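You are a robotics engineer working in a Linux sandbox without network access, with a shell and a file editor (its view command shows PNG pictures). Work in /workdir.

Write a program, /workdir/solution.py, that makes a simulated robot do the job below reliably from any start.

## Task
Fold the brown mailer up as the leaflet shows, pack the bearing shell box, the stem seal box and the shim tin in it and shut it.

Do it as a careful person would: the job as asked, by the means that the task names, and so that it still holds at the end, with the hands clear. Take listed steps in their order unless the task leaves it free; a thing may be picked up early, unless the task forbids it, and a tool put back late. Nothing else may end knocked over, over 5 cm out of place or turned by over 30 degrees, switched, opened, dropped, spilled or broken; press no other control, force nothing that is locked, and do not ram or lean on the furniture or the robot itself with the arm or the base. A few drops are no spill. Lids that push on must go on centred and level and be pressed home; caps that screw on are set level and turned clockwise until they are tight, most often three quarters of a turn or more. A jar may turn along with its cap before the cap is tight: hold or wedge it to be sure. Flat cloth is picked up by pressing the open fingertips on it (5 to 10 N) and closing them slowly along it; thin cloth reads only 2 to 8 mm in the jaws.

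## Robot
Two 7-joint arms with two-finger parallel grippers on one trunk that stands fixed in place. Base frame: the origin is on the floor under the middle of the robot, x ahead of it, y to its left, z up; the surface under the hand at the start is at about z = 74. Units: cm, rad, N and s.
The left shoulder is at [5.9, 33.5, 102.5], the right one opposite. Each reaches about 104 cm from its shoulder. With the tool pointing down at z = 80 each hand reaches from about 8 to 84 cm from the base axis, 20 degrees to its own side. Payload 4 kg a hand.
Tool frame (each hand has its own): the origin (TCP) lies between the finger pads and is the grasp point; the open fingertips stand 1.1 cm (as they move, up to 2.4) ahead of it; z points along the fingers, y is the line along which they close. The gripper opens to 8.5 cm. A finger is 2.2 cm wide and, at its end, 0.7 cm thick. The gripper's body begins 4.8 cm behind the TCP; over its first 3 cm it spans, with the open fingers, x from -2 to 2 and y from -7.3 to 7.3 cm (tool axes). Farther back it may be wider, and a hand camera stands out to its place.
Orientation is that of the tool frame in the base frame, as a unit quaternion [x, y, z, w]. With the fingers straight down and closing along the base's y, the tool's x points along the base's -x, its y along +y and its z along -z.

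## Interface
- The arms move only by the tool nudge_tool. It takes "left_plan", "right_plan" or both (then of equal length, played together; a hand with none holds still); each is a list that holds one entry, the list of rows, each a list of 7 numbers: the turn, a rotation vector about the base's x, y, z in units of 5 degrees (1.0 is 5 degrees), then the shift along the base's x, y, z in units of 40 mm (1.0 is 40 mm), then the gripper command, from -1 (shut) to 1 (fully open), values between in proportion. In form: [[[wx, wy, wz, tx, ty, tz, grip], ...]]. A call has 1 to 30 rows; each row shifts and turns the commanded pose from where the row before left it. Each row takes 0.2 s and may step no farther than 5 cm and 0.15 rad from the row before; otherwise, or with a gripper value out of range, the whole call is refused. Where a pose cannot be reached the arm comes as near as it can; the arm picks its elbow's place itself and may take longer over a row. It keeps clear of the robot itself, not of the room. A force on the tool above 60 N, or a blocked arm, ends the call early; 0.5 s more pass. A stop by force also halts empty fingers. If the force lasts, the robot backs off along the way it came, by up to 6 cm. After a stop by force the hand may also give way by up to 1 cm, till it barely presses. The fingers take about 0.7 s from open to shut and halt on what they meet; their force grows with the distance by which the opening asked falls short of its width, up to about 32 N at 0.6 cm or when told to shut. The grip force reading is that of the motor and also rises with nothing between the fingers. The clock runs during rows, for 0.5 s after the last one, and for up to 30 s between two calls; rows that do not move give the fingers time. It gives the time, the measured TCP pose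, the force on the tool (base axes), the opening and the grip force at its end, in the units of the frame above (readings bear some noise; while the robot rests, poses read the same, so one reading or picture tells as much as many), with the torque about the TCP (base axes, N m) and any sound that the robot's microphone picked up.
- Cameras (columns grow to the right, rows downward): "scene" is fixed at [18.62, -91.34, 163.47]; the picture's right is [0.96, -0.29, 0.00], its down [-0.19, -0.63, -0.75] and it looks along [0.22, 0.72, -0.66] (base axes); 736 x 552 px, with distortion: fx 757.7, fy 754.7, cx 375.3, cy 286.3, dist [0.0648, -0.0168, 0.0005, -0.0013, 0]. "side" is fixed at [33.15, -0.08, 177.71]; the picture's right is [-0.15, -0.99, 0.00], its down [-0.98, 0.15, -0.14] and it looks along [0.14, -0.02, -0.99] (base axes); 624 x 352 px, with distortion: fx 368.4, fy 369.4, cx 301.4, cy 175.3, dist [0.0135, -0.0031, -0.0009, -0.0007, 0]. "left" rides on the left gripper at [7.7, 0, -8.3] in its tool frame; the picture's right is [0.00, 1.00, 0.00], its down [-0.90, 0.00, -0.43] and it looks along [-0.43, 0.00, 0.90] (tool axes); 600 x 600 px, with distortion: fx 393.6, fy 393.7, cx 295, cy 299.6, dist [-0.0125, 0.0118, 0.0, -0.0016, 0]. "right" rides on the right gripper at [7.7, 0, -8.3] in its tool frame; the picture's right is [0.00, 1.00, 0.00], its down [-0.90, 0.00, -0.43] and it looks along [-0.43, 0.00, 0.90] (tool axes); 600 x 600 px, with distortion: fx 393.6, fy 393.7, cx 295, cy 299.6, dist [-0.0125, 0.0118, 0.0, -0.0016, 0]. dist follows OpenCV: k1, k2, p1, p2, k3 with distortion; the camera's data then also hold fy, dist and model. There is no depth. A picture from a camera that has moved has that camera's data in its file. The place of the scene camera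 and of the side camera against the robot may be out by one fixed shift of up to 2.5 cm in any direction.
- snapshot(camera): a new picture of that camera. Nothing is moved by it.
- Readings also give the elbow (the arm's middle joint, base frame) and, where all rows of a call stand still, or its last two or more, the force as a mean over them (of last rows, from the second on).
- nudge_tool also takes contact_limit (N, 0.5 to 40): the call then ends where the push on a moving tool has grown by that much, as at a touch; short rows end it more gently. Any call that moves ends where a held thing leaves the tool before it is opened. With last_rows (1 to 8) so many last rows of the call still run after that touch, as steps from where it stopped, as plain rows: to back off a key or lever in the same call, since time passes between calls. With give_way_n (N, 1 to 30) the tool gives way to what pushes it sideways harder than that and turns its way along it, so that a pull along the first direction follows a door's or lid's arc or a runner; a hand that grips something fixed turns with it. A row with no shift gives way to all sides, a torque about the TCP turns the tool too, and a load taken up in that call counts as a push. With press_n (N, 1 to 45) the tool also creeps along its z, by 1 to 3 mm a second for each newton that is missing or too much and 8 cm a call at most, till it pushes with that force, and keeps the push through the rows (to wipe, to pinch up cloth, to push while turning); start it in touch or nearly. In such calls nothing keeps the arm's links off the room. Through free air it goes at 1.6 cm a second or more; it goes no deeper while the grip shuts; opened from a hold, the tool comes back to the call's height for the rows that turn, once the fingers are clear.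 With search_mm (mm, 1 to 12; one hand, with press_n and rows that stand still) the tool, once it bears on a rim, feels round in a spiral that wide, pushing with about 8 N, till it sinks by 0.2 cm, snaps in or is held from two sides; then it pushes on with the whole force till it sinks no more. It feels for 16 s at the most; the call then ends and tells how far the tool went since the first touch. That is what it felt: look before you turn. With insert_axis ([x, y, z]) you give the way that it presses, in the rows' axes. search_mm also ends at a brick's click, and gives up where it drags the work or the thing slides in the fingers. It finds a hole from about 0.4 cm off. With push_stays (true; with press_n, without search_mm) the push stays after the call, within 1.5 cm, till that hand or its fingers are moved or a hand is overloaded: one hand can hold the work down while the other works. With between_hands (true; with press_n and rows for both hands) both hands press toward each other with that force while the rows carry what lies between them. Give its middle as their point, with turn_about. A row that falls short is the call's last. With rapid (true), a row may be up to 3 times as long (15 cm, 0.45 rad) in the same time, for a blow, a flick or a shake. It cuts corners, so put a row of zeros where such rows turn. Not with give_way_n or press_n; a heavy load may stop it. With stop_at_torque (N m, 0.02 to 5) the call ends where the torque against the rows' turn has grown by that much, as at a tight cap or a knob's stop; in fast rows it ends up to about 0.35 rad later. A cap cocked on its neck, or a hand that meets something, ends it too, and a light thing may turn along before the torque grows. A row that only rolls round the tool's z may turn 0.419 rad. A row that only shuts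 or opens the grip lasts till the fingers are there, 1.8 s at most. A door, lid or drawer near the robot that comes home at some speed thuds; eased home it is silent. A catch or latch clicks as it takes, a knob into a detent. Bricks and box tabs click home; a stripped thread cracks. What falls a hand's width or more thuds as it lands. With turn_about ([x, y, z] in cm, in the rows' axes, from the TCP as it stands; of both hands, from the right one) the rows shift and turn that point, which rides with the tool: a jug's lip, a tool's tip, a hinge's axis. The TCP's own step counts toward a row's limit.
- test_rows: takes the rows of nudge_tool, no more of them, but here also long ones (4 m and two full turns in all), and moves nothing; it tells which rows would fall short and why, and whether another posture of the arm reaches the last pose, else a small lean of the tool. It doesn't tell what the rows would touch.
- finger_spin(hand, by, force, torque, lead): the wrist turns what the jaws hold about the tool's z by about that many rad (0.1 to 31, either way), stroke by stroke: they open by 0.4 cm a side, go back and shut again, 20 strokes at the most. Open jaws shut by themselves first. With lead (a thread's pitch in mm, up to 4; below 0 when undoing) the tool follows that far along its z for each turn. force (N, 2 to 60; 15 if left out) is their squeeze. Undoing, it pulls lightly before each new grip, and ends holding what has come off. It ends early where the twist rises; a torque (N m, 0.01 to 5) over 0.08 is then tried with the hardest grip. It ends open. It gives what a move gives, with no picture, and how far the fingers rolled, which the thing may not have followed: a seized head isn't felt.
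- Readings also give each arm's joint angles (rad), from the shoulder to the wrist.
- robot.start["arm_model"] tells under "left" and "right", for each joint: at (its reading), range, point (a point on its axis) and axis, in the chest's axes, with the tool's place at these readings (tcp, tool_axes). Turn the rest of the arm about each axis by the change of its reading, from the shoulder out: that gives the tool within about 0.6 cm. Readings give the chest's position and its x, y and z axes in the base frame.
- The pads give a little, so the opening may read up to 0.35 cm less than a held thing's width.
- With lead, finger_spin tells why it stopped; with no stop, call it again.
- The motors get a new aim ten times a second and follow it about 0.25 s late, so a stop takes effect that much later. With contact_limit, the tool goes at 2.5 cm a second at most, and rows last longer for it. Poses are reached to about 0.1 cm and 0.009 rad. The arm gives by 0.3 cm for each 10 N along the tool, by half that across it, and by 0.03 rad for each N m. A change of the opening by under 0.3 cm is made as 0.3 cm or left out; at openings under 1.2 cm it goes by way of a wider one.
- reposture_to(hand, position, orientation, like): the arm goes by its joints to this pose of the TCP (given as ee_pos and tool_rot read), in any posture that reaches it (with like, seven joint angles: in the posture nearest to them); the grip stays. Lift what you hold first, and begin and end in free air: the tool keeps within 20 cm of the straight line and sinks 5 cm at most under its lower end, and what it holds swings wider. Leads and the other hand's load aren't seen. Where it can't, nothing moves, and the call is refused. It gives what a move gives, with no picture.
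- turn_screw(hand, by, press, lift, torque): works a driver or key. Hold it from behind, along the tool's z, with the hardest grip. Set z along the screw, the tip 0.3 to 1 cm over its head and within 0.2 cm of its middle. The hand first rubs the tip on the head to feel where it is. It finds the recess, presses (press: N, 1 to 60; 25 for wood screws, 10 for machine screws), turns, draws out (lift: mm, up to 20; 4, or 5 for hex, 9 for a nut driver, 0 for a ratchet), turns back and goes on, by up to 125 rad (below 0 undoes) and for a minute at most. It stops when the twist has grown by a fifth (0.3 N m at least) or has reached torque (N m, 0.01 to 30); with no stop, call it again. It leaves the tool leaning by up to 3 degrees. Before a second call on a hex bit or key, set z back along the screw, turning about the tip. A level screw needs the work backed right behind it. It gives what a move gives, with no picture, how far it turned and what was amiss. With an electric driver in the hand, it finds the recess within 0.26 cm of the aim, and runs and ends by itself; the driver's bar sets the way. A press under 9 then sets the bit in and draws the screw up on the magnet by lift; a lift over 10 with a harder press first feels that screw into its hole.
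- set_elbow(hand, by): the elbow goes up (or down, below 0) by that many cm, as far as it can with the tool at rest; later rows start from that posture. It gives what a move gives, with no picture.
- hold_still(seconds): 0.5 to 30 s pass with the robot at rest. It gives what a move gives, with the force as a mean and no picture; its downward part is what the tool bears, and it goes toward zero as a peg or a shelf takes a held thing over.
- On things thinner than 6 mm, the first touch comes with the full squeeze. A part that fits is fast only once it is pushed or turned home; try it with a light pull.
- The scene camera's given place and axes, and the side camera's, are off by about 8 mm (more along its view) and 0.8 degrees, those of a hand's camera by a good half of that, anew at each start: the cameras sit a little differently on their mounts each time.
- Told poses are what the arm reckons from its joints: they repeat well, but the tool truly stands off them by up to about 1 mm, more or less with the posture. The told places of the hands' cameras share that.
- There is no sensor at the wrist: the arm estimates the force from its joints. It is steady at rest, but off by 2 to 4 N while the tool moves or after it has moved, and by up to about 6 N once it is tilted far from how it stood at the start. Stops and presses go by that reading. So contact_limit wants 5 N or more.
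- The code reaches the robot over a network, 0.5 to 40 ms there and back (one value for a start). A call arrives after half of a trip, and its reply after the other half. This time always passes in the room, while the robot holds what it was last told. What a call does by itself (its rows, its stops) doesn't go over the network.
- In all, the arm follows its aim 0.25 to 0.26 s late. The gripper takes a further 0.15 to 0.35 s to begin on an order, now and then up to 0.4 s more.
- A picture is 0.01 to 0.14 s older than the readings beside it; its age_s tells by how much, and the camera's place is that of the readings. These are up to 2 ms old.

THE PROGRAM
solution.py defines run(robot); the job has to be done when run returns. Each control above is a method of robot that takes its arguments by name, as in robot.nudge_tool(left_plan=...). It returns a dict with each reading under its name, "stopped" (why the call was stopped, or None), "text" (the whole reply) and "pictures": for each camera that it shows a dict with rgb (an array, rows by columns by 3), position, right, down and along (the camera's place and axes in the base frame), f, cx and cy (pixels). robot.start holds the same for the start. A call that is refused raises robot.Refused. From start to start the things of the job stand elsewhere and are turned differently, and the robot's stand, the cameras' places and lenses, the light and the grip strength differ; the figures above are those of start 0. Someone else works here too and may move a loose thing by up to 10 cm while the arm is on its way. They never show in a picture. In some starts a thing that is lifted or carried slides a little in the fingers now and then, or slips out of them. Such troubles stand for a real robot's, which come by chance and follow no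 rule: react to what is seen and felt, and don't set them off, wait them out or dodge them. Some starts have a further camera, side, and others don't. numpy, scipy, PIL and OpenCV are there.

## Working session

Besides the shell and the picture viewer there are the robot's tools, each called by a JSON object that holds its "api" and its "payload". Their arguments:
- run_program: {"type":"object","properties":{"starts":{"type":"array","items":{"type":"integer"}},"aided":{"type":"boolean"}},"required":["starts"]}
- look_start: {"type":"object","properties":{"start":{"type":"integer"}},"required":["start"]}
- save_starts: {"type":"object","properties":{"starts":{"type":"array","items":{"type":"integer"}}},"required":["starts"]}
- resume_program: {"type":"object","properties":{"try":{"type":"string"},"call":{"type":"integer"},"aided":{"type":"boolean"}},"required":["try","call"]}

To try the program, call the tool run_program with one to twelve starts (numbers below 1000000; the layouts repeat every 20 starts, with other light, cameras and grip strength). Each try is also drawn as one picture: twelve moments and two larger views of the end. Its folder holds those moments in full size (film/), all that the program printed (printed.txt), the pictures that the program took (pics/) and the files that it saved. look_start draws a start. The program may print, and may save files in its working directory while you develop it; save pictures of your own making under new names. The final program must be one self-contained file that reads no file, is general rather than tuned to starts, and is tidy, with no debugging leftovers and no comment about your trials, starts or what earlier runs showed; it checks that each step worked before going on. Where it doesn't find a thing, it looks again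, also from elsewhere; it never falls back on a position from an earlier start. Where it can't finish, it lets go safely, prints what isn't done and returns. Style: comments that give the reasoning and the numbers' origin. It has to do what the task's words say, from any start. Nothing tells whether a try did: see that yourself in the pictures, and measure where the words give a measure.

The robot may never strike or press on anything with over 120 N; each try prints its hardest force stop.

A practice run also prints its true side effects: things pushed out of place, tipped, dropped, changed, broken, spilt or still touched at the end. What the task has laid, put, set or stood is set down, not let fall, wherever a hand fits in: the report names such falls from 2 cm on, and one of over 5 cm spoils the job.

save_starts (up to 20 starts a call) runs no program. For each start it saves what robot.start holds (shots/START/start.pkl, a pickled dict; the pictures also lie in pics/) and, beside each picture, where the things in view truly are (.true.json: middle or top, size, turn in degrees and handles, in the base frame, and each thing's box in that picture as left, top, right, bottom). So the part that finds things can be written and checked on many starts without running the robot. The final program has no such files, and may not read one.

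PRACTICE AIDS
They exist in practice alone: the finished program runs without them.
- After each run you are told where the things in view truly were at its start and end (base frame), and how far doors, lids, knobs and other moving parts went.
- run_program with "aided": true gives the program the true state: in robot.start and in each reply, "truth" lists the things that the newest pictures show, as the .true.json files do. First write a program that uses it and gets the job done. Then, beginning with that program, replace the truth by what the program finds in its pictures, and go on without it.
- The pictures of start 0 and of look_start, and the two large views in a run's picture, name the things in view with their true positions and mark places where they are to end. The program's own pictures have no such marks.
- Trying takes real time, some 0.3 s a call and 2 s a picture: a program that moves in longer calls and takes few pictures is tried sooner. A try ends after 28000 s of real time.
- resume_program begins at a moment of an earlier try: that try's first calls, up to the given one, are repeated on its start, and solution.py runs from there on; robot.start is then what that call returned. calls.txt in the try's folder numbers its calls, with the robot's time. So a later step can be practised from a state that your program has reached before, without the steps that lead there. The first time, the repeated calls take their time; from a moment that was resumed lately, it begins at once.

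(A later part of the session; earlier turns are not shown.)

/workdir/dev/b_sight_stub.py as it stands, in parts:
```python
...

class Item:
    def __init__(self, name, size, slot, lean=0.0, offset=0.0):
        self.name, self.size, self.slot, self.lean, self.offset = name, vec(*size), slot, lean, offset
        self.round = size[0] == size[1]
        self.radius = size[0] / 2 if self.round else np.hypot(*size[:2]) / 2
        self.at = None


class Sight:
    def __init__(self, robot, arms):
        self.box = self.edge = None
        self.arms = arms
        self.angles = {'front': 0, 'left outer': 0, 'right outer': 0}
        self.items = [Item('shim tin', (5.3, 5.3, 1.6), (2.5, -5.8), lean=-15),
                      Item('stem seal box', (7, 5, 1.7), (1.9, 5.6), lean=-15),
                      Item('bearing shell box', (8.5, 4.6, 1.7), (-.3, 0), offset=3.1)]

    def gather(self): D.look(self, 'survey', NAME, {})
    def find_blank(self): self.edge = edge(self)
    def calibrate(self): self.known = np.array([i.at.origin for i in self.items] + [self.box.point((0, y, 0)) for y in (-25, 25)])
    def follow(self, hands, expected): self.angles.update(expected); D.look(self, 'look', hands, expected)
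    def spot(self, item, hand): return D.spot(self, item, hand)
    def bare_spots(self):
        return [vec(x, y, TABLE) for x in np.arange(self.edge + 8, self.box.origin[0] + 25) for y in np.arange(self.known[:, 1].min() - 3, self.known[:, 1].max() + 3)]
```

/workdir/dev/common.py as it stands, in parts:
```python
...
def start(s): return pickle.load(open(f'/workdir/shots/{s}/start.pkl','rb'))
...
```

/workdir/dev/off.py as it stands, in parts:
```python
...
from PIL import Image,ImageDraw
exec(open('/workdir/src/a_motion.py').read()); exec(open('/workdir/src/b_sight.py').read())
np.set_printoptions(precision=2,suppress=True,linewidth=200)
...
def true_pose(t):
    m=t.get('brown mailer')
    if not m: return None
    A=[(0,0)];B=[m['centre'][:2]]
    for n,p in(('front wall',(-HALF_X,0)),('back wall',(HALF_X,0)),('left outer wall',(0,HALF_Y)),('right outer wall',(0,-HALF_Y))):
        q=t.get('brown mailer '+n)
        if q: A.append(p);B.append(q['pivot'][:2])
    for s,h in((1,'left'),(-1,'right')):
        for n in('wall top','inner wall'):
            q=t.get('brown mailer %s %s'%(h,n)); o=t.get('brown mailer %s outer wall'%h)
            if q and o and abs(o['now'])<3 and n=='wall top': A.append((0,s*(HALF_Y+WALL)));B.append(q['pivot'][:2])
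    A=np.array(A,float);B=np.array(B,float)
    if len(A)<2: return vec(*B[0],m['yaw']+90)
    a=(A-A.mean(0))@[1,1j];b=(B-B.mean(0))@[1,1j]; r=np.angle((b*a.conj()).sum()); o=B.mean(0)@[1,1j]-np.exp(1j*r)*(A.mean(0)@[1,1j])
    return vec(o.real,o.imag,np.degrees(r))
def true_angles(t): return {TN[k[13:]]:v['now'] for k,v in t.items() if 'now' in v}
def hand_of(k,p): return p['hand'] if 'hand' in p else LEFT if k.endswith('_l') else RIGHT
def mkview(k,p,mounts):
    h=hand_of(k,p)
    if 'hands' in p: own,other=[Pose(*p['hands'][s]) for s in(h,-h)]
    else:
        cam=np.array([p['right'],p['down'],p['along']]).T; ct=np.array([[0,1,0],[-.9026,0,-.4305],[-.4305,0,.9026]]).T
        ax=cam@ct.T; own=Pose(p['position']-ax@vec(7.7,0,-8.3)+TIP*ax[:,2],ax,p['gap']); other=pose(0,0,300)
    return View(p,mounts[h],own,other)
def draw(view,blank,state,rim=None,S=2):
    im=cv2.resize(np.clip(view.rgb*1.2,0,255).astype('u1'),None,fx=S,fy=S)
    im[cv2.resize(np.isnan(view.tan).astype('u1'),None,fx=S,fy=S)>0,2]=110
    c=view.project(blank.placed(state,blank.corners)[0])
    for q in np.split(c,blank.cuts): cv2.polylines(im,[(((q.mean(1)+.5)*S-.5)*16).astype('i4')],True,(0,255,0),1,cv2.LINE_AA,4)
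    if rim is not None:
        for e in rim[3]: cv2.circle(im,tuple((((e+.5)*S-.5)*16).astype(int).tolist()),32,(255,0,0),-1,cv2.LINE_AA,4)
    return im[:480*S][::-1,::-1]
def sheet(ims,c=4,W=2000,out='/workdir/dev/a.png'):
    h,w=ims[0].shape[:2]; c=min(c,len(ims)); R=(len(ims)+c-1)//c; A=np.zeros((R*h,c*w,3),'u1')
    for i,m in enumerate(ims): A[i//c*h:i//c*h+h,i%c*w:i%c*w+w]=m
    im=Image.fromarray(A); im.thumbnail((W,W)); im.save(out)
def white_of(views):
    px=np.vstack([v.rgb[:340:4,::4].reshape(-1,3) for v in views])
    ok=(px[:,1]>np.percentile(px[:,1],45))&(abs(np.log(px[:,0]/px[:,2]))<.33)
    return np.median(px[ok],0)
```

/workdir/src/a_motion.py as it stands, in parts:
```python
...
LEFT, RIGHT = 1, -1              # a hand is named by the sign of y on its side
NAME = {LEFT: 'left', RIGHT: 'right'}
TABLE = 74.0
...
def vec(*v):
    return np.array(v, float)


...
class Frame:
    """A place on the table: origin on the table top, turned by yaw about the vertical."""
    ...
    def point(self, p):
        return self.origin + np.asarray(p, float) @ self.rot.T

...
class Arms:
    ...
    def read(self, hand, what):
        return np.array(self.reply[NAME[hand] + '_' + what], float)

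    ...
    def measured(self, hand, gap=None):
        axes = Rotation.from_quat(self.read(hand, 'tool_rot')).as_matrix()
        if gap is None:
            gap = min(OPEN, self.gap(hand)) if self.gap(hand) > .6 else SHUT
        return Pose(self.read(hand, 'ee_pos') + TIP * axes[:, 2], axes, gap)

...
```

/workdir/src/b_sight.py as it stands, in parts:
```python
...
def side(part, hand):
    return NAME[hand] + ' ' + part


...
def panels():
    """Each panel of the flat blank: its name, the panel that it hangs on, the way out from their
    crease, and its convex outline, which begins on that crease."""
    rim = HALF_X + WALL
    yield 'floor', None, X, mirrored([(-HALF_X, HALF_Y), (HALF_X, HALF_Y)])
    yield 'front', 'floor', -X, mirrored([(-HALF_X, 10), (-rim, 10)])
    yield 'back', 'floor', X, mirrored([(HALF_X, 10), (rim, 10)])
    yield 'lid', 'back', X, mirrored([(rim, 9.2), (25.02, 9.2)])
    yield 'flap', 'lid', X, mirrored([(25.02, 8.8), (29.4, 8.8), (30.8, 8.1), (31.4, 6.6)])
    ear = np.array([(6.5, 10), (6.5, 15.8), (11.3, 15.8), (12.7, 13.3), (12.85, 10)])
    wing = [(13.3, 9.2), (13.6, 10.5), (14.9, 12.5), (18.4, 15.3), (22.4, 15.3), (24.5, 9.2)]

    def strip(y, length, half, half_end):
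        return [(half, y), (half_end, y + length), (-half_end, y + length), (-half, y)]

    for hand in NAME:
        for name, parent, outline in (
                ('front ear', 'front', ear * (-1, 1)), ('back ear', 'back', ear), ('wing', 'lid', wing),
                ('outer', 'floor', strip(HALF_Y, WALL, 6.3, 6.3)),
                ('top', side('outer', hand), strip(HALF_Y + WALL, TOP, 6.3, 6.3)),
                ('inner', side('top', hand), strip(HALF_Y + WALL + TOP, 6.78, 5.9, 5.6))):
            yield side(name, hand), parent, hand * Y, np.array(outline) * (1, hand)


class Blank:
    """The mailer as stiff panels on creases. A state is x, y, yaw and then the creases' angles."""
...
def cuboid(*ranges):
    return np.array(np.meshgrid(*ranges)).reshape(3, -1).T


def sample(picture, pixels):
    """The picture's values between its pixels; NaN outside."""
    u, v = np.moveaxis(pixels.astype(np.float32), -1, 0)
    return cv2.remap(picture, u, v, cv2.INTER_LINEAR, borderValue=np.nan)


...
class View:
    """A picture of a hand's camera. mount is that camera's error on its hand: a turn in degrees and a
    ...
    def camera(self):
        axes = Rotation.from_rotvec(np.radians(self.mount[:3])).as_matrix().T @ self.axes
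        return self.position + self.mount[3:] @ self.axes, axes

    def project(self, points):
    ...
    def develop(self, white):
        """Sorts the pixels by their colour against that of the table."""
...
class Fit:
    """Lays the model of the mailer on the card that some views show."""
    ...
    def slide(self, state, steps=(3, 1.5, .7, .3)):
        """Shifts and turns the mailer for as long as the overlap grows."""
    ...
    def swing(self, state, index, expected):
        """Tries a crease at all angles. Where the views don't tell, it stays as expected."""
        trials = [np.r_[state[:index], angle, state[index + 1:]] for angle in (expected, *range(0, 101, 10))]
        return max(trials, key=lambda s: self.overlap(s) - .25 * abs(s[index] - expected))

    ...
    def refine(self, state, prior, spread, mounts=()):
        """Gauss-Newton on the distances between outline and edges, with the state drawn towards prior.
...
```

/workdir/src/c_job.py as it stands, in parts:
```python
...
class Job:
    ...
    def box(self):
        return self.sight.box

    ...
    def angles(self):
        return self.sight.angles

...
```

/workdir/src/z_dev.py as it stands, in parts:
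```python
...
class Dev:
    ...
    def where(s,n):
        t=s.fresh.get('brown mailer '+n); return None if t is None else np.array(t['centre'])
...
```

```bash
cd /workdir; python3 - <<'E'
s=open('src/b_sight.py').read()
s=s.replace("[(25.02, 8.8), (29.4, 8.8), (30.8, 8.1), (31.4, 6.6)]","[(25.02, 8.75), (29.4, 8.75), (30.8, 8.1), (31.35, 6.7)]")
s=s.replace("(6.5, 15.8), (11.3, 15.8), (12.7, 13.3), (12.85, 10)]","(6.5, 15.75), (11.3, 15.75), (12.67, 13.3), (12.85, 10)]")
s=s.replace("(14.9, 12.5), (18.4, 15.3), (22.4, 15.3), (24.5, 9.2)]","(14.9, 12.5), (16.5, 13.9), (18.4, 15.22), (22.3, 15.22), (24.45, 9.2)]")
s=s.replace("TOP, 6.3, 6.3)","TOP, 6, 6)").replace("6.78, 5.9, 5.6)","6.76, 5.87, 5.58)")
s+='''

class Item:
    def __init__(self, name, size, slot, lean=0.0, offset=0.0):
        self.name, self.size, self.slot, self.lean, self.offset = name, vec(*size), slot, lean, offset
        self.round = size[0] == size[1]
        self.radius = size[0] / 2 if self.round else np.hypot(*size[:2]) / 2
        self.at = None


class Sight:
    """What the hands' cameras have shown: the mailer, its creases, the things to pack and the table."""

    def __init__(self, robot, arms):
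        self.robot, self.arms, self.blank = robot, arms, Blank()
        self.mounts, self.whites = {hand: np.zeros(6) for hand in NAME}, {}
        self.box = self.edge = None
        self.angles = dict.fromkeys(self.blank.creases, 0.0)
        self.gathered = []
        self.items = [Item('shim tin', (5.3, 5.3, 1.6), (2.5, -5.8), lean=-15),
                      Item('stem seal box', (7, 5, 1.7), (1.9, 5.6), lean=-15),
                      Item('bearing shell box', (8.5, 4.6, 1.7), (-.3, 0), offset=3.1)]

    def snapshot(self, hand):
        picture = self.robot.snapshot(camera=NAME[hand])['pictures'][NAME[hand]]
        return View(picture, self.mounts[hand], self.arms.measured(hand), self.arms.measured(-hand))

    def view(self, hand):
        return self.snapshot(hand).develop(self.whites[hand])

    def state(self, **angles):
        return np.r_[self.box.origin[:2], self.box.yaw, [*{**self.angles, **angles}.values()]]

    def adopt(self, state):
        self.box = Frame(*state[:3])
        self.angles.update(zip(self.blank.creases, state[3:]))

    def gather(self):
        self.gathered.append({hand: self.snapshot(hand) for hand in NAME})

    def surveyed(self):
        return [view.develop(self.whites[hand]) for pair in self.gathered for hand, view in pair.items()]

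    def find_blank(self):
        for hand in NAME:
            pixels = np.vstack([pair[hand].rgb[:340:4, ::4].reshape(-1, 3) for pair in self.gathered])
            grey = (pixels[:, 1] > np.percentile(pixels[:, 1], 45)) & (abs(np.log(pixels[:, 0] / pixels[:, 2])) < .33)
            self.whites[hand] = np.median(pixels[grey], 0)
        fit, flat = Fit(self.blank, self.surveyed()), np.zeros(len(self.angles))
        grid = [np.r_[x, y, yaw, flat] for x in range(34, 65, 6) for y in range(-28, 29, 8) for yaw in range(-45, 46, 15)]
        self.adopt(max((fit.slide(s) for s in sorted(grid, key=fit.overlap)[-3:]), key=lambda t: t[0])[1])

    def calibrate(self):
        fit, state = Fit(self.blank, self.surveyed()), self.state()
        state, share = fit.refine(state, state, np.r_[10, 10, 20, [.3] * len(self.angles)], list(self.mounts.values()))
        self.adopt(state)
        self.share = share  #D

    def follow(self, hands, expected):
        """Finds the mailer anew. expected names the creases that were worked on and where they should be."""
        fit = Fit(self.blank, [self.view(hand) for hand in hands])
        hoped = self.state(**expected)
        changed = [3 + self.blank.creases.index(crease) for crease in expected]
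        _, state = max(fit.slide(hoped), fit.slide(self.state()), key=lambda t: t[0])
        for index in changed:
            state = fit.swing(state, index, hoped[index])
        _, state = fit.slide(state, (1.5, .7, .3))
        spread = np.r_[10, 10, 20, [2.0] * len(self.angles)]
        spread[changed] = 10
        state, share = fit.refine(state, state, spread)
        self.adopt(state)
        self.share, self.fit = share, fit  #D
'''
open('src/b_sight.py','w').write(s)
E
cat >> dev/off.py <<'E'
class Replay(Sight):
    def __init__(s,d): Sight.__init__(s,None,None); s.d=d; s.cur={}
    def snapshot(s,h): return mkview(s.cur[h],s.d[s.cur[h]],s.mounts)
def events(d):
    ev={}
    for k,p in d.items(): ev.setdefault(k[:3],{})[hand_of(k,p)]=k
    return list(ev.values())
def surveyed(run):
    d=pickle.load(open(run+'/probe.pkl','rb')); S=Replay(d); ev=events(d)
    for i,e in enumerate(ev[:4]):
        S.cur=e; S.gather()
        if i==1: S.find_blank()
    S.calibrate(); return d,S,ev[4:]
SH={'front':'F','back':'B','lid':'Lid','flap':'T',**{h+' '+v:h[0]+k for h in ('left','right') for k,v in (('fe','front ear'),('be','back ear'),('o','outer'),('t','top'),('i','inner'),('w','wing'))}}
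class Expect:
    """what the job would pass as expected, from the caller's name"""
    def __init__(s): s.n={}; s.last=None
    def __call__(s,k,p):
        who=k[4:-2]; n=s.n[who]=s.n.get(who,-1)+1; prev=s.last; s.last=who; e=p['expected']
        if who=='front_wall': return {'front':81} if e['front']==81 else {}
        if who=='take_front': return {'front':float(e['front'])}
        if who=='back_wall': return {'back':86}
        if who=='square_up': return {'front':81}
        if who=='ears':
            if prev=='ears': return {}
            h=LEFT if s.n.setdefault('e',0)==0 else RIGHT; s.n['e']+=1
            return {'front':81,'back':78,side('front ear',h):84,side('back ear',h):84}
        h=LEFT if n==0 else RIGHT
        if who=='raise_side': return {'front':82,side('outer',h):45,side('top',h):7}
        if who=='roll_side': return {'front':89,'back':88,**{side(q,h):90 for q in('outer','top','inner','front ear','back ear')}}
        if who=='lid_flaps': return {'flap':65,side('wing',h):90}
        if who=='shut_lid': return {'lid':89,'flap':90}
        return {}
E
cat > /tmp/t3.py <<'E'
exec(open('/workdir/dev/off.py').read())
runs=[r for a in sys.argv[1].split(',') for r in sorted(glob.glob('runs/'+a+'*'))]; show=sys.argv[2].split(',') if len(sys.argv)>2 else []
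stats={}; ims=[]
for run in runs:
    d,S,ev=surveyed(run); X_=Expect()
    for e in ev:
        k=list(e.values())[0]; p=d[k]
        if 'hands' not in p: continue
        ex=X_(k,p)
        if 'take_front' in k: S.box=Frame(*p['before'])
        t0=time.time(); S.cur=e; S.follow(tuple(e),ex); dt=time.time()-t0
        tp=true_pose(p['truth']); ta=true_angles(p['truth'])
        if tp is None: continue
        err=S.state()[:3]-tp; stats.setdefault(k[4:-2],[]).append(np.r_[err,S.share])
        bad=' '.join('%s=%.0f/%.0f'%(SH[n],S.angles[n],v) for n,v in ta.items() if abs(S.angles[n]-v)>(4 if n in('front','back') else 9))
        if len(runs)==1 or abs(err[:2]).max()>.3 or abs(err[2])>1 or S.share<.6 or any(n in bad for n in('F=','B=','o=','w=','Lid')): print(run[5:],k,'%.1fs'%dt,err,'q%.2f'%S.share,bad)
        if k[:3] in show: ims+=[draw(v,S.blank,S.state(),r) for v,r in zip(S.fit.views,S.fit.rims)]
for k,v in stats.items(): v=np.array(v); print('%-12s'%k,len(v),'mean',v.mean(0),'sd',v.std(0),'max',abs(v[:,:3]).max(0),'minq %.2f'%v[:,3].min())
if ims: sheet(ims,3)
E
python3 /tmp/t3.py 071_start67 | head -40
```

```text
071_start67 014_press_floor_r 0.1s [ 0.05 -0.07  0.12] q0.94 
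071_start67 015_front_wall_l 0.3s [-0.02 -0.08  0.09] q0.91 
071_start67 017_press_floor_r 0.1s [-0.08 -0.11  0.26] q0.88 
071_start67 018_front_wall_l 0.2s [-0.01 -0.08 -0.  ] q0.95 
071_start67 020_take_front_l 0.1s [-0.03 -0.03 -0.  ] q0.96 
071_start67 021_back_wall_l 0.3s [ 0.01 -0.01  0.11] q0.84 lbe=-2/-12
071_start67 023_take_front_l 0.2s [0.04 0.01 0.11] q0.90 F=76/81 rbe=0/-19
071_start67 024_square_up_l 0.2s [-0.02 -0.06 -0.1 ] q0.86 lbe=-3/-12
071_start67 026_take_front_l 0.1s [-0.    0.05 -0.1 ] q0.90 rbe=-0/-19
071_start67 027_ears_l 0.3s [-0.05 -0.04 -0.11] q0.89 
071_start67 029_ears_l 0.2s [-0.01  0.01 -0.03] q0.89 rbe=-1/-19
071_start67 031_take_front_r 0.1s [-0.04 -0.18  0.1 ] q0.84 
071_start67 032_ears_l 0.2s [ 0.04 -0.05  0.09] q0.91 
071_start67 034_ears_l 0.2s [ 0.05 -0.03  0.1 ] q0.89 
071_start67 036_take_front_l 0.1s [ 0.   -0.06 -0.35] q0.89 
071_start67 037_raise_side_l 0.2s [-0.   -0.12  0.07] q0.92 
071_start67 039_take_front_r 0.1s [ 0.04 -0.14  0.11] q0.91 
071_start67 040_raise_side_l 0.2s [-0.   -0.09  0.11] q0.93 
071_start67 042_take_front_l 0.1s [-0.   -0.07 -0.05] q0.91 
071_start67 043_roll_side_l 0.3s [ 0.05 -0.05  0.13] q0.93 
071_start67 045_take_front_r 0.1s [ 0.01 -0.13 -0.05] q0.97 
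071_start67 046_roll_side_l 0.3s [ 0.06 -0.05  0.01] q0.98 
071_start67 050_pack_l 0.1s [-0.01 -0.03  0.3 ] q1.00 F=101/89
071_start67 052_pack_l 0.2s [ 0.06 -0.06 -0.01] q0.96 
071_start67 056_pack_r 0.1s [ 0.06 -0.06 -0.14] q0.98 F=101/89
071_start67 058_pack_l 0.2s [ 0.07 -0.06 -0.08] q0.98 
071_start67 062_pack_l 0.1s [ 0.02 -0.02  0.32] q0.99 F=101/89
071_start67 064_pack_l 0.2s [ 0.07 -0.03  0.01] q0.99 
071_start67 066_take_front_l 0.1s [ 0.02 -0.03  0.28] q0.98 
071_start67 067_lid_flaps_l 0.2s [ 0.06 -0.04 -0.02] q1.00 
071_start67 069_take_front_r 0.1s [ 0.05 -0.02  0.22] q0.99 
071_start67 070_lid_flaps_l 0.2s [ 0.08 -0.03  0.11] q1.00 
071_start67 072_shut_lid_l 0.2s [ 0.05 -0.1   0.11] q1.00 
press_floor  2 mean [-0.02 -0.09  0.19  0.91] sd [0.06 0.02 0.07 0.03] max [0.08 0.11 0.26] minq 0.88
front_wall   2 mean [-0.02 -0.08  0.05  0.93] sd [0.01 0.   0.05 0.02] max [0.02 0.08 0.09] minq 0.91
take_front   10 mean [ 0.01 -0.06  0.03  0.92] sd [0.03 0.07 0.17 0.05] max [0.05 0.18 0.35] minq 0.84
back_wall    1 mean [ 0.01 -0.01  0.11  0.84] sd [0. 0. 0. 0.] max [0.01 0.01 0.11] minq 0.84
square_up    1 mean [-0.02 -0.06 -0.1   0.86] sd [0. 0. 0. 0.] max [0.02 0.06 0.1 ] minq 0.86
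ears         4 mean [ 0.01 -0.03  0.01  0.9 ] sd [0.04 0.02 0.09 0.01] max [0.05 0.05 0.11] minq 0.89
raise_side   2 mean [-0.   -0.1   0.09  0.92] sd [0.   0.01 0.02 0.01] max [0.   0.12 0.11] minq 0.92
```

```bash
cd /workdir; python3 /tmp/t3.py 071_,065_,064_ > /tmp/o.txt; wc -l /tmp/o.txt; grep -v 'pack_\|q[01]... F=[0-9/]* *$' /tmp/o.txt | cut -c1-170 | tail -70
```

```text
60 /tmp/o.txt
071_start61 030_take_front_l 0.1s [ 0.17 -0.01  0.32] q0.74 F=73/86 rbe=-1/-14
071_start61 049_take_front_r 0.1s [-0.61 -0.2   0.69] q0.79 
071_start61 072_take_front_l 0.1s [-0.67 -0.09  0.17] q0.85 
071_start61 073_lid_flaps_l 0.2s [-0.59 -0.1  -0.05] q0.88 
071_start61 075_take_front_r 0.1s [-0.32 -0.09 -0.3 ] q1.00 
071_start61 078_shut_lid_l 0.2s [-0.4  -0.16  0.15] q0.94 
071_start67 023_take_front_l 0.1s [0.04 0.01 0.11] q0.90 F=76/81 rbe=0/-19
071_start69 020_take_front_l 0.2s [-0.   -0.15  0.08] q0.86 F=77/81 rbe=-0/-18
071_start70 079_back_off_l 0.2s [ 0.07 -0.08 -0.14] q0.83 Lid=9/24
065_start43 022_take_front_l 0.2s [-0.02  0.28 -0.07] q0.83 F=76/81 rbe=-1/-17
065_start46 017_take_front_l 0.1s [ 0.04  0.14 -0.04] q0.87 F=74/80 rbe=-0/-16
065_start50 054_take_front_r 0.1s [ 0.02 -0.03  0.24] q0.93 lo=41/11 lbe=89/79 li=87/48
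065_start50 075_take_front_l 0.1s [-0.01  1.3  -0.12] q0.73 lbe=89/79
065_start50 078_take_front_r 0.1s [ 0.04 -0.01  0.2 ] q1.00 lbe=89/78 lo=33/10 li=87/48
065_start58 054_take_front_r 0.2s [ 0.13  0.02 -0.09] q0.88 lo=42/12 lbe=89/80 li=87/26 lt=59/70
065_start58 055_roll_side_l 0.2s [ 0.04  2.23 -0.15] q0.52 ri=10/67 li=87/26 rt=-0/43 rfe=9/85 lt=59/70 ro=99/51 lbe=89/80
065_start58 057_take_front_r 0.1s [ 0.1  -0.01  0.82] q0.57 lo=41/12 lbe=89/80 li=87/26 lt=59/70 rfe=9/85 ri=10/66
065_start58 058_roll_side_l 0.3s [ 0.08  2.1  -0.62] q0.47 li=87/26 rfe=2/89 lt=59/70 rt=20/113 lbe=89/79 rbe=70/89 ri=10/68
065_start58 078_take_front_l 0.1s [ 0.08  0.41 -0.04] q0.88 rfe=2/88 rbe=70/81 ri=10/64 ro=100/0 rt=20/118 lbe=90/79
065_start58 079_back_off_l 0.2s [ 0.06  0.43 -0.16] q0.62 li=87/26 lt=60/70 rfe=1/89 rt=21/119 rbe=70/81 lbe=90/79
065_start58 081_take_front_l 0.1s [ 0.08  0.29 -0.11] q0.90 rfe=1/89 rbe=70/81 ri=11/62 ro=101/0 rt=21/121 lbe=90/79
065_start58 084_take_front_l 0.1s [ 0.11  0.22 -0.01] q0.90 rfe=0/90 rbe=71/81 ri=11/60 ro=100/0 rt=21/123 lbe=89/79
064_start52 039_take_front_r 0.1s [ 0.06  0.5  -0.24] q0.91 lt=90/81
064_start55 020_take_front_r 0.2s [ 0.07 -0.04 -0.47] q0.76 F=76/81 lbe=-0/-18
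back_off     9 mean [ 0.06  0.07 -0.08  0.82] sd [0.07 0.18 0.12 0.13] max [0.17 0.43 0.24] minq 0.62
press_floor  32 mean [-0.04 -0.01  0.05  0.88] sd [0.06 0.08 0.11 0.05] max [0.17 0.2  0.26] minq 0.78
front_wall   32 mean [-0.02 -0.    0.03  0.91] sd [0.04 0.09 0.11 0.04] max [0.13 0.19 0.28] minq 0.82
take_front   142 mean [-0.    0.03  0.01  0.9 ] sd [0.11 0.17 0.21 0.08] max [0.67 1.3  0.82] minq 0.57
back_wall    15 mean [-0.04 -0.01  0.03  0.83] sd [0.05 0.08 0.15 0.03] max [0.14 0.16 0.28] minq 0.74
square_up    15 mean [-0.02  0.01 -0.04  0.88] sd [0.05 0.09 0.15 0.03] max [0.11 0.17 0.25] minq 0.81
ears         64 mean [ 0.02  0.01 -0.02  0.89] sd [0.05 0.07 0.16 0.05] max [0.13 0.18 0.48] minq 0.71
raise_side   28 mean [-0.01  0.   -0.05  0.91] sd [0.05 0.09 0.15 0.04] max [0.13 0.18 0.46] minq 0.80
roll_side    25 mean [ 0.04  0.18 -0.1   0.88] sd [0.04 0.59 0.2  0.14] max [0.11 2.23 0.62] minq 0.47
pack         60 mean [ 0.02  0.17 -0.12  0.89] sd [0.13 0.51 0.23 0.14] max [0.65 2.15 0.74] minq 0.51
lid_flaps    18 mean [-0.   -0.01 -0.01  0.96] sd [0.16 0.08 0.22 0.06] max [0.59 0.15 0.64] minq 0.81
shut_lid     7 mean [-0.04  0.01  0.01  0.96] sd [0.15 0.11 0.15 0.08] max [0.4  0.16 0.25] minq 0.75
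```

```bash
cd /workdir; python3 /tmp/t3.py 071_start61 030,049,072,073,078 | sed -n 20,40p
```

```text
071_start61 046_take_front_l 0.2s [-0.03 -0.02 -0.  ] q0.91 
071_start61 047_roll_side_l 0.3s [-0.02 -0.18 -0.22] q0.90 
071_start61 049_take_front_r 0.2s [-0.61 -0.2   0.69] q0.79 
071_start61 050_roll_side_l 0.4s [ 0.09 -0.1   0.09] q0.79 
071_start61 056_pack_l 0.2s [-0.62 -0.07  0.69] q0.86 
071_start61 058_pack_l 0.3s [ 0.08 -0.11 -0.  ] q0.76 
071_start61 062_pack_r 0.2s [ 0.05 -0.09 -0.32] q0.88 
071_start61 064_pack_l 0.3s [ 0.07 -0.11 -0.1 ] q0.76 
071_start61 068_pack_l 0.2s [-0.65 -0.1   0.59] q0.78 
071_start61 070_pack_l 0.3s [ 0.07 -0.13 -0.1 ] q0.76 
071_start61 072_take_front_l 0.2s [-0.67 -0.09  0.17] q0.85 
071_start61 073_lid_flaps_l 0.3s [-0.59 -0.1  -0.05] q0.88 
071_start61 075_take_front_r 0.2s [-0.32 -0.09 -0.3 ] q1.00 
071_start61 076_lid_flaps_l 0.3s [-0.23 -0.14  0.18] q0.95 
071_start61 078_shut_lid_l 0.3s [-0.4  -0.16  0.15] q0.94 
back_off     1 mean [-0.09 -0.14 -0.08  0.87] sd [0. 0. 0. 0.] max [0.09 0.14 0.08] minq 0.87
press_floor  2 mean [-0.11 -0.13  0.01  0.81] sd [0.01 0.01 0.11 0.01] max [0.12 0.14 0.12] minq 0.80
front_wall   2 mean [-0.03 -0.14 -0.13  0.92] sd [0.05 0.01 0.04 0.03] max [0.08 0.15 0.17] minq 0.89
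take_front   10 mean [-0.18 -0.12  0.    0.81] sd [0.26 0.09 0.32 0.11] max [0.67 0.28 0.69] minq 0.63
back_wall    1 mean [-0.02 -0.13 -0.24  0.74] sd [0. 0. 0. 0.] max [0.02 0.13 0.24] minq 0.74
square_up    1 mean [-0.02 -0.1  -0.2   0.81] sd [0. 0. 0. 0.] max [0.02 0.1  0.2 ] minq 0.81
```

View /workdir/dev/a.png

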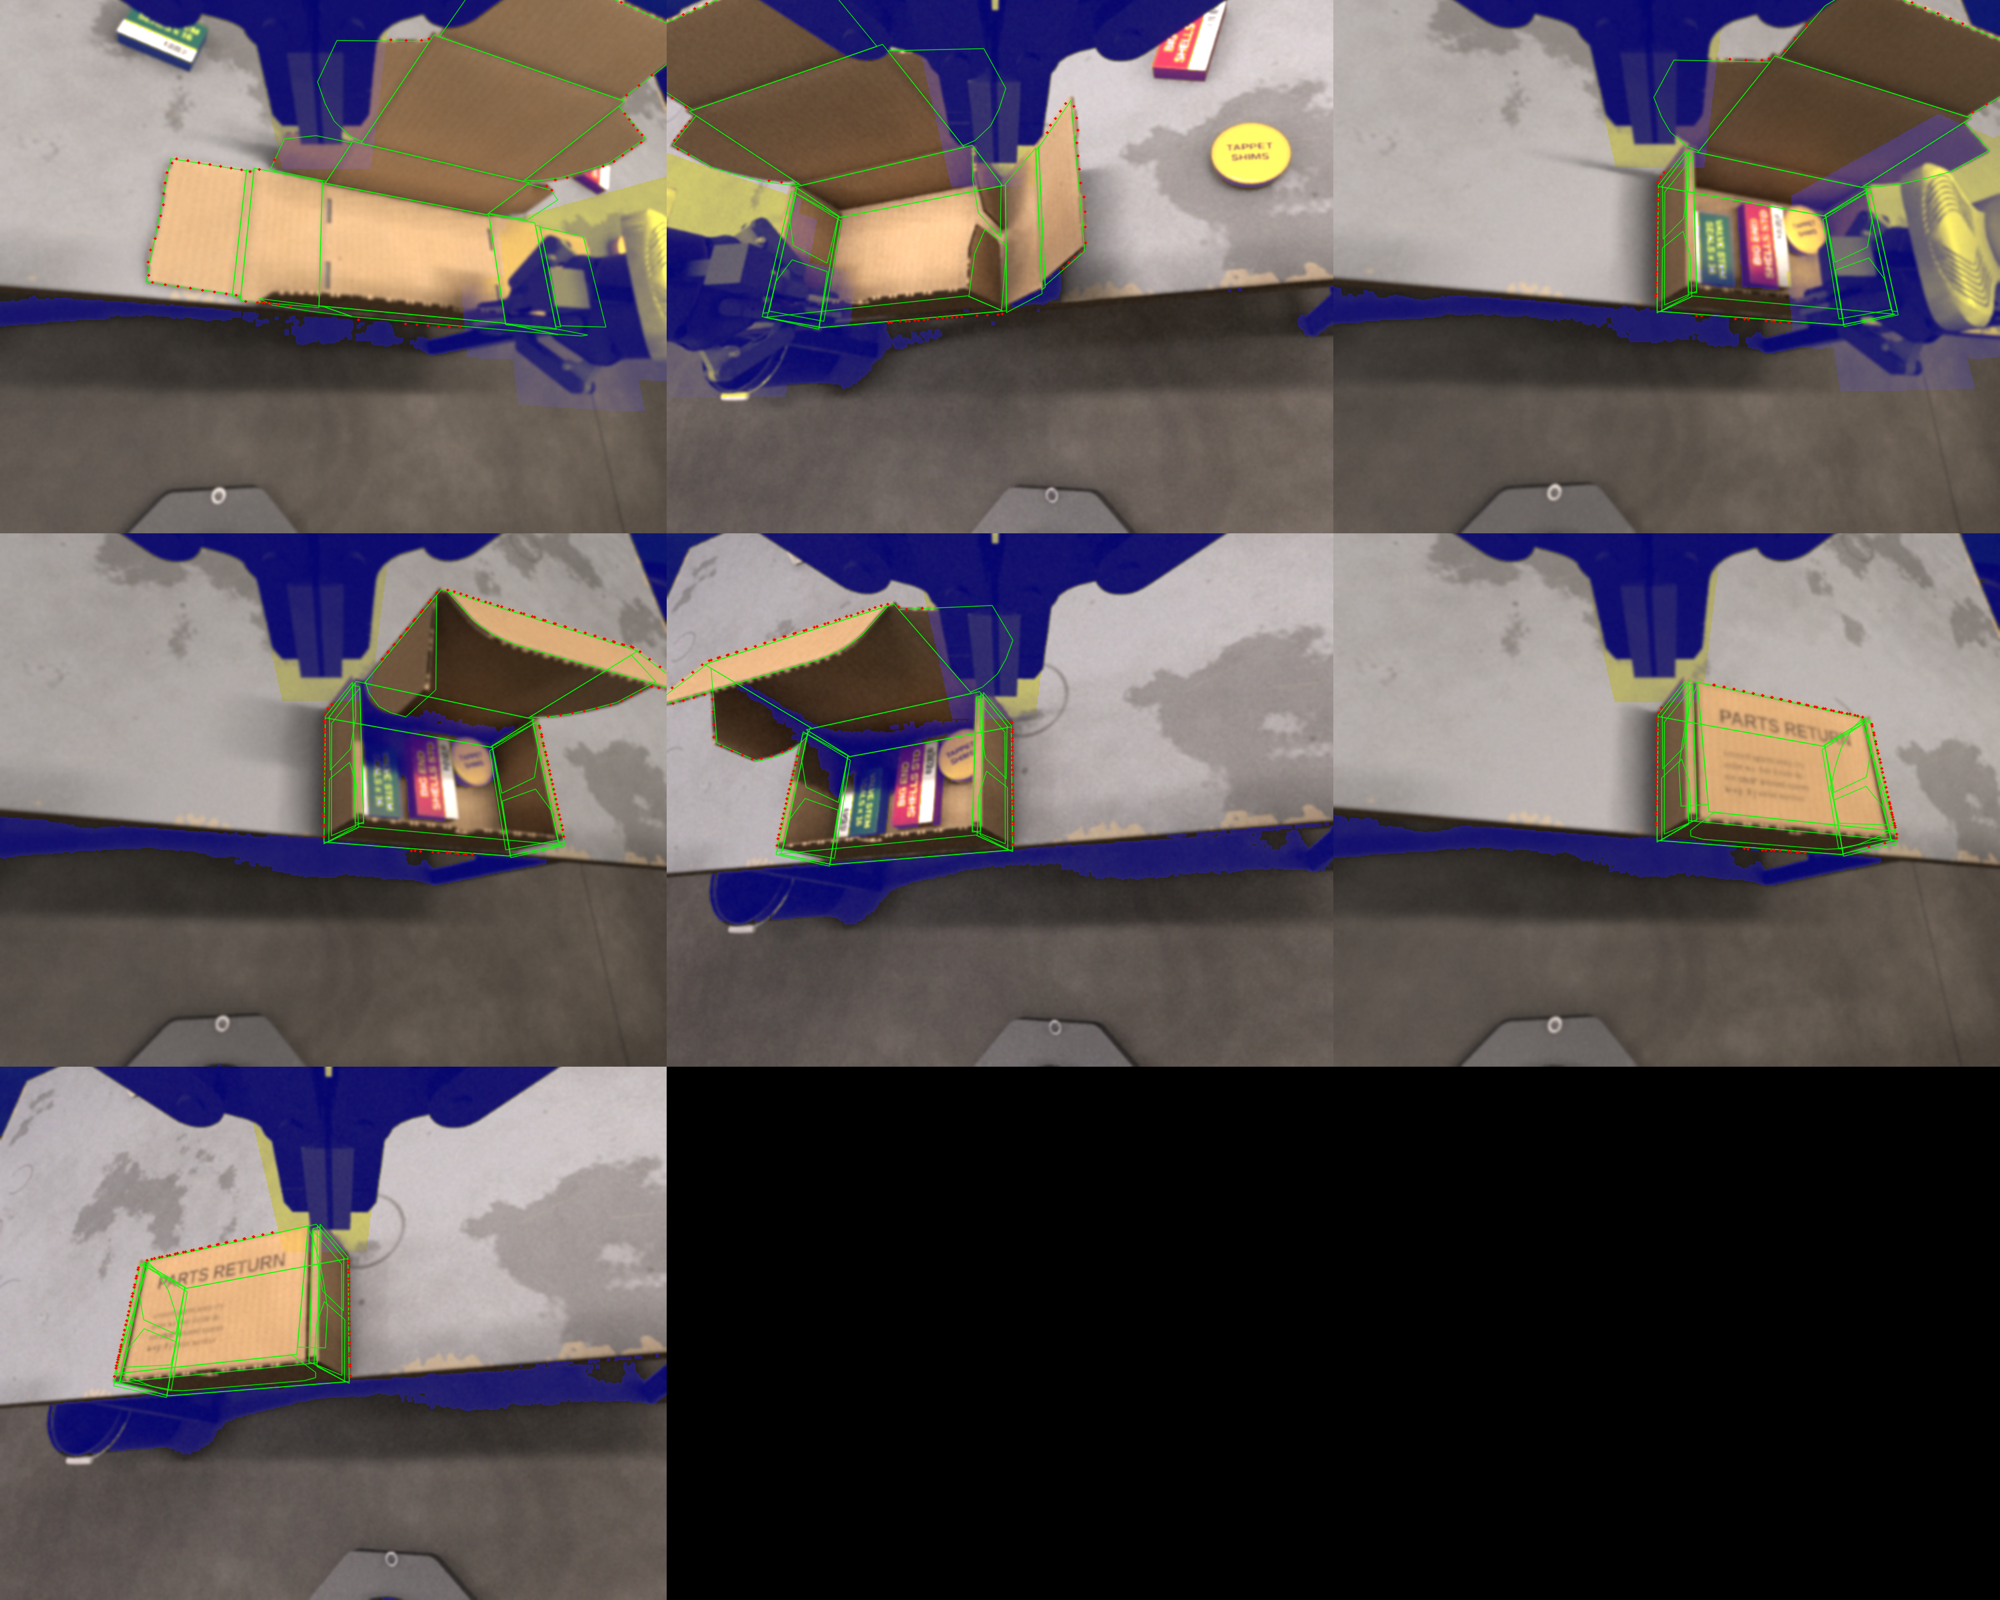

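```bash
cd /workdir; python3 - <<'E'
s=open('src/b_sight.py').read()
s=s.replace('''        self.adopt(state)
        self.share = share  #D
''','''        self.adopt(state)
        self.share = share  #D
        self.edge = table_edge(fit.views)
''')
s=s.replace('''class Item:''','''def on_table(view, picture, xs, ys):
    """A picture of the view seen from above, with a row for each x; NaN where the table is not in view."""
    points = np.stack(np.broadcast_arrays(xs[:, None], ys, TABLE), -1)
    position, axes = view.camera()
    return np.where((points - position) @ axes[2] > 10, sample(picture, view.project(points)), np.nan)


def table_edge(views):
    """The x of the table's near edge: where the dark floor most often gives way to the bright top."""
    xs, steps = np.arange(12, 60, .1), 0
    for view in views:
        bright = np.where(view.tan < .32, view.colour[..., 2], np.where(view.colour[..., 2] < -.7, -.7, np.nan))
        bright = on_table(view, bright.astype(np.float32), xs, np.arange(-60., 60))
        step = np.where(bright[6:] > -.45, np.clip(bright[6:] - bright[:-6], 0, .6), 0)
        steps = steps + np.nansum(step, 1)
    near = np.maximum(steps - .6 * steps.max(), 0) * (abs(np.arange(len(steps)) - steps.argmax()) < 8)
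    return near @ xs[3:-3] / near.sum()


class Item:''')
open('src/b_sight.py','w').write(s)
E
cat > /tmp/t4.py <<'E'
exec(open('/workdir/dev/off.py').read())
for run in sorted(glob.glob('runs/071_*')+glob.glob('runs/065_*')+glob.glob('runs/064_*')):
    d,S,ev=surveyed(run); V=S.surveyed()
    print(run[5:],int(run[14:])%20,S.state()[:3],'edge %.2f'%S.edge,np.array([table_edge([v]) for v in V[:2]+V[4:]]))
for n in range(20):
    st=pickle.load(open('shots/%d/start.pkl'%n,'rb')); V=[]
    for h in NAME:
        p=dict(st['pictures'][NAME[h]],hand=h,gap=8.5); v=mkview('',p,{h:np.zeros(6)}); V.append(v.develop(white_of([v])))
    print(n,np.array([table_edge([v]) for v in V]),end='; ')
E
python3 /tmp/t4.py; grep EDGES= src/z_dev.py
```

```text
064_start41 1 [55.07 -7.32  3.06] edge 44.98 [44.88 44.96 44.94 45.01 45.05 44.98]
064_start43 3 [ 37.37   1.95 -20.04] edge 25.07 [25.07 25.06 25.03 25.11 25.07 25.05]
064_start52 12 [ 44.96 -22.25  -7.24] edge 30.05 [30.06 30.05 30.02 30.09 30.05 30.05]
064_start55 15 [ 54.24  -0.28 -26.45] edge 40.05 [40.   39.99 40.12 40.18 40.03 40.04]
064_start56 16 [49.07  6.41 34.35] edge 34.99 [35.01 34.94 34.99 34.93 35.03 34.99]
065_start41 1 [55.05 -7.32  3.03] edge 44.97 [44.89 45.03 44.94 44.99 45.03 44.95]
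065_start43 3 [ 37.39   1.92 -20.04] edge 25.08 [25.1  25.08 25.06 25.09 25.07 25.07]
065_start46 6 [55.92  2.51  8.26] edge 40.09 [40.06 40.09 40.07 40.13 40.05 40.1 ]
065_start50 10 [ 37.79 -15.15  15.08] edge 25.01 [25.   24.99 25.01 24.93 25.05 25.05]
065_start58 18 [41.65 -7.93 25.5 ] edge 25.13 [25.15 25.11 25.12 25.11 25.15 25.13]
071_start61 1 [55.11 -7.43  2.87] edge 45.07 [45.   44.99 45.16 45.   45.13 45.1 ]
071_start67 7 [46.65  0.02 14.02] edge 30.04 [29.98 30.05 30.07 30.05 30.07 30.01]
071_start69 9 [46.74  0.18 15.34] edge 35.10 [34.99 35.15 35.12 35.11 35.12 35.07]
071_start70 10 [ 37.85 -15.17  15.01] edge 25.09 [25.12 25.07 25.14 25.03 25.08 25.07]
071_start73 13 [56.27  6.64 -8.72] edge 40.01 [39.94 40.02 40.05 40.   40.03 40.02]
071_start78 18 [41.55 -7.8  25.48] edge 25.03 [25.02 25.01 25.04 25.03 25.03 25.03]
0 [55.84 59.14]; 1 [45.24 45.07]; 2 [56.62 53.58]; 3 [55.36 59.18]; 4 [39.68 40.46]; 5 [39.97 40.  ]; 6 [40.48 40.51]; 7 [51.7  45.17]; 8 [59.28 39.91]; 9 [54.76 34.37]; 10 [25.28 39.86]; 11 [59.15 43.86]; 12 [29.23 29.94]; 13 [40.53 39.45]; 14 [59.34 57.4 ]; 15 [40.52 40.25]; 16 [52.25 34.89]; 17 [34.98 35.4 ]; 18 [40.06 40.96]; 19 [35.08 52.62]; EDGES={(41,2,-15):30.5,(55,-7,3):42.5,(49,-10,9):35,(37,2,-20):24.5,(53,-15,21):39.7,(55,-3,-9):40.5,(56,2,8):40.2,(47,0,14):31.2,(49,3,2):29.8,(47,0,15.2):34.4,(38,-15,15):24.6,(42,-12,21):30,(45,-22,-7):30.1,(56,7,-9):40.2,(46,-3,-9):34.5,(54,0,-27):40.4,(49,6,34):35.3,(47,-8,-19):35.3,(42,-8,25):24.3,(45,-11,12):35.5}
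```

```bash
cd /workdir; python3 - <<'E'
import re
s=open('src/z_dev.py').read()
m=re.search(r'EDGES=(\{.*\})',s); E=eval(m.group(1)); E={k:45 if v==42.5 else int(round(v/5)*5) for k,v in E.items()}
s=s.replace(m.group(1),str(E).replace(' ','')); open('src/z_dev.py','w').write(s)
E
cat > /tmp/t5.py <<'E'
exec(open('/workdir/dev/off.py').read())
H={}
def add(n,px): 
    h=np.histogram2d(px[:,1],px[:,0],bins=250,range=[[-1,2.5],[-1.5,2]])[0]; H[n]=H.get(n,0)+h
for run in sorted(glob.glob('runs/071_*')):
    d,S,ev=surveyed(run)
    for k,p in d.items():
        S.cur={hand_of(k,p):k}; v=S.view(hand_of(k,p)); rest=~v.hidden; ok=True
        for it in S.items:
            t=p['truth'].get(it.name)
            if not t: ok=False; continue
            f=Frame(*t['centre'][:2],t['yaw'],t['centre'][2]); c=v.project(f.point(cuboid(*[(-a/2,a/2) for a in it.size])))
            m=np.zeros((600,600),'u1'); cv2.fillConvexPoly(m,cv2.convexHull(c.astype('i4')),1)
            inside=np.linalg.norm(f.origin[:2]-p['truth'].get('brown mailer',{'centre':[0,0]})['centre'][:2])<9
            add(it.name+(' in' if inside else ''),v.colour[(m>0)&~v.hidden]); rest&=cv2.dilate(m,np.ones((15,15)))==0
        if ok: add('rest',v.colour[rest][::7])
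ims=[]
for n in sorted(H):
    h=np.log1p(H[n]/H[n].sum()*2e5); im=cv2.applyColorMap((h/h.max()*255).astype('u1'),cv2.COLORMAP_JET)[::-1,:,::-1]; im=cv2.resize(im,None,fx=2,fy=2,interpolation=0).copy()
    for g in np.arange(-1,2.1,.5):
        x=int((g+1.5)/3.5*500); y=int(500-(g+1)/3.5*500); cv2.line(im,(x,0),(x,500),(90,90,90)); cv2.line(im,(0,y),(500,y),(90,90,90)); cv2.putText(im,'%.1f'%g,(x,495),0,.4,(255,255,255)); cv2.putText(im,'%.1f'%g,(0,y),0,.4,(255,255,255))
    cv2.putText(im,n+' x:R/G y:G/B',(30,20),0,.6,(255,255,255)); ims.append(im)
sheet(ims,4)
E
python3 /tmp/t5.py
```

```text
(no output)
```

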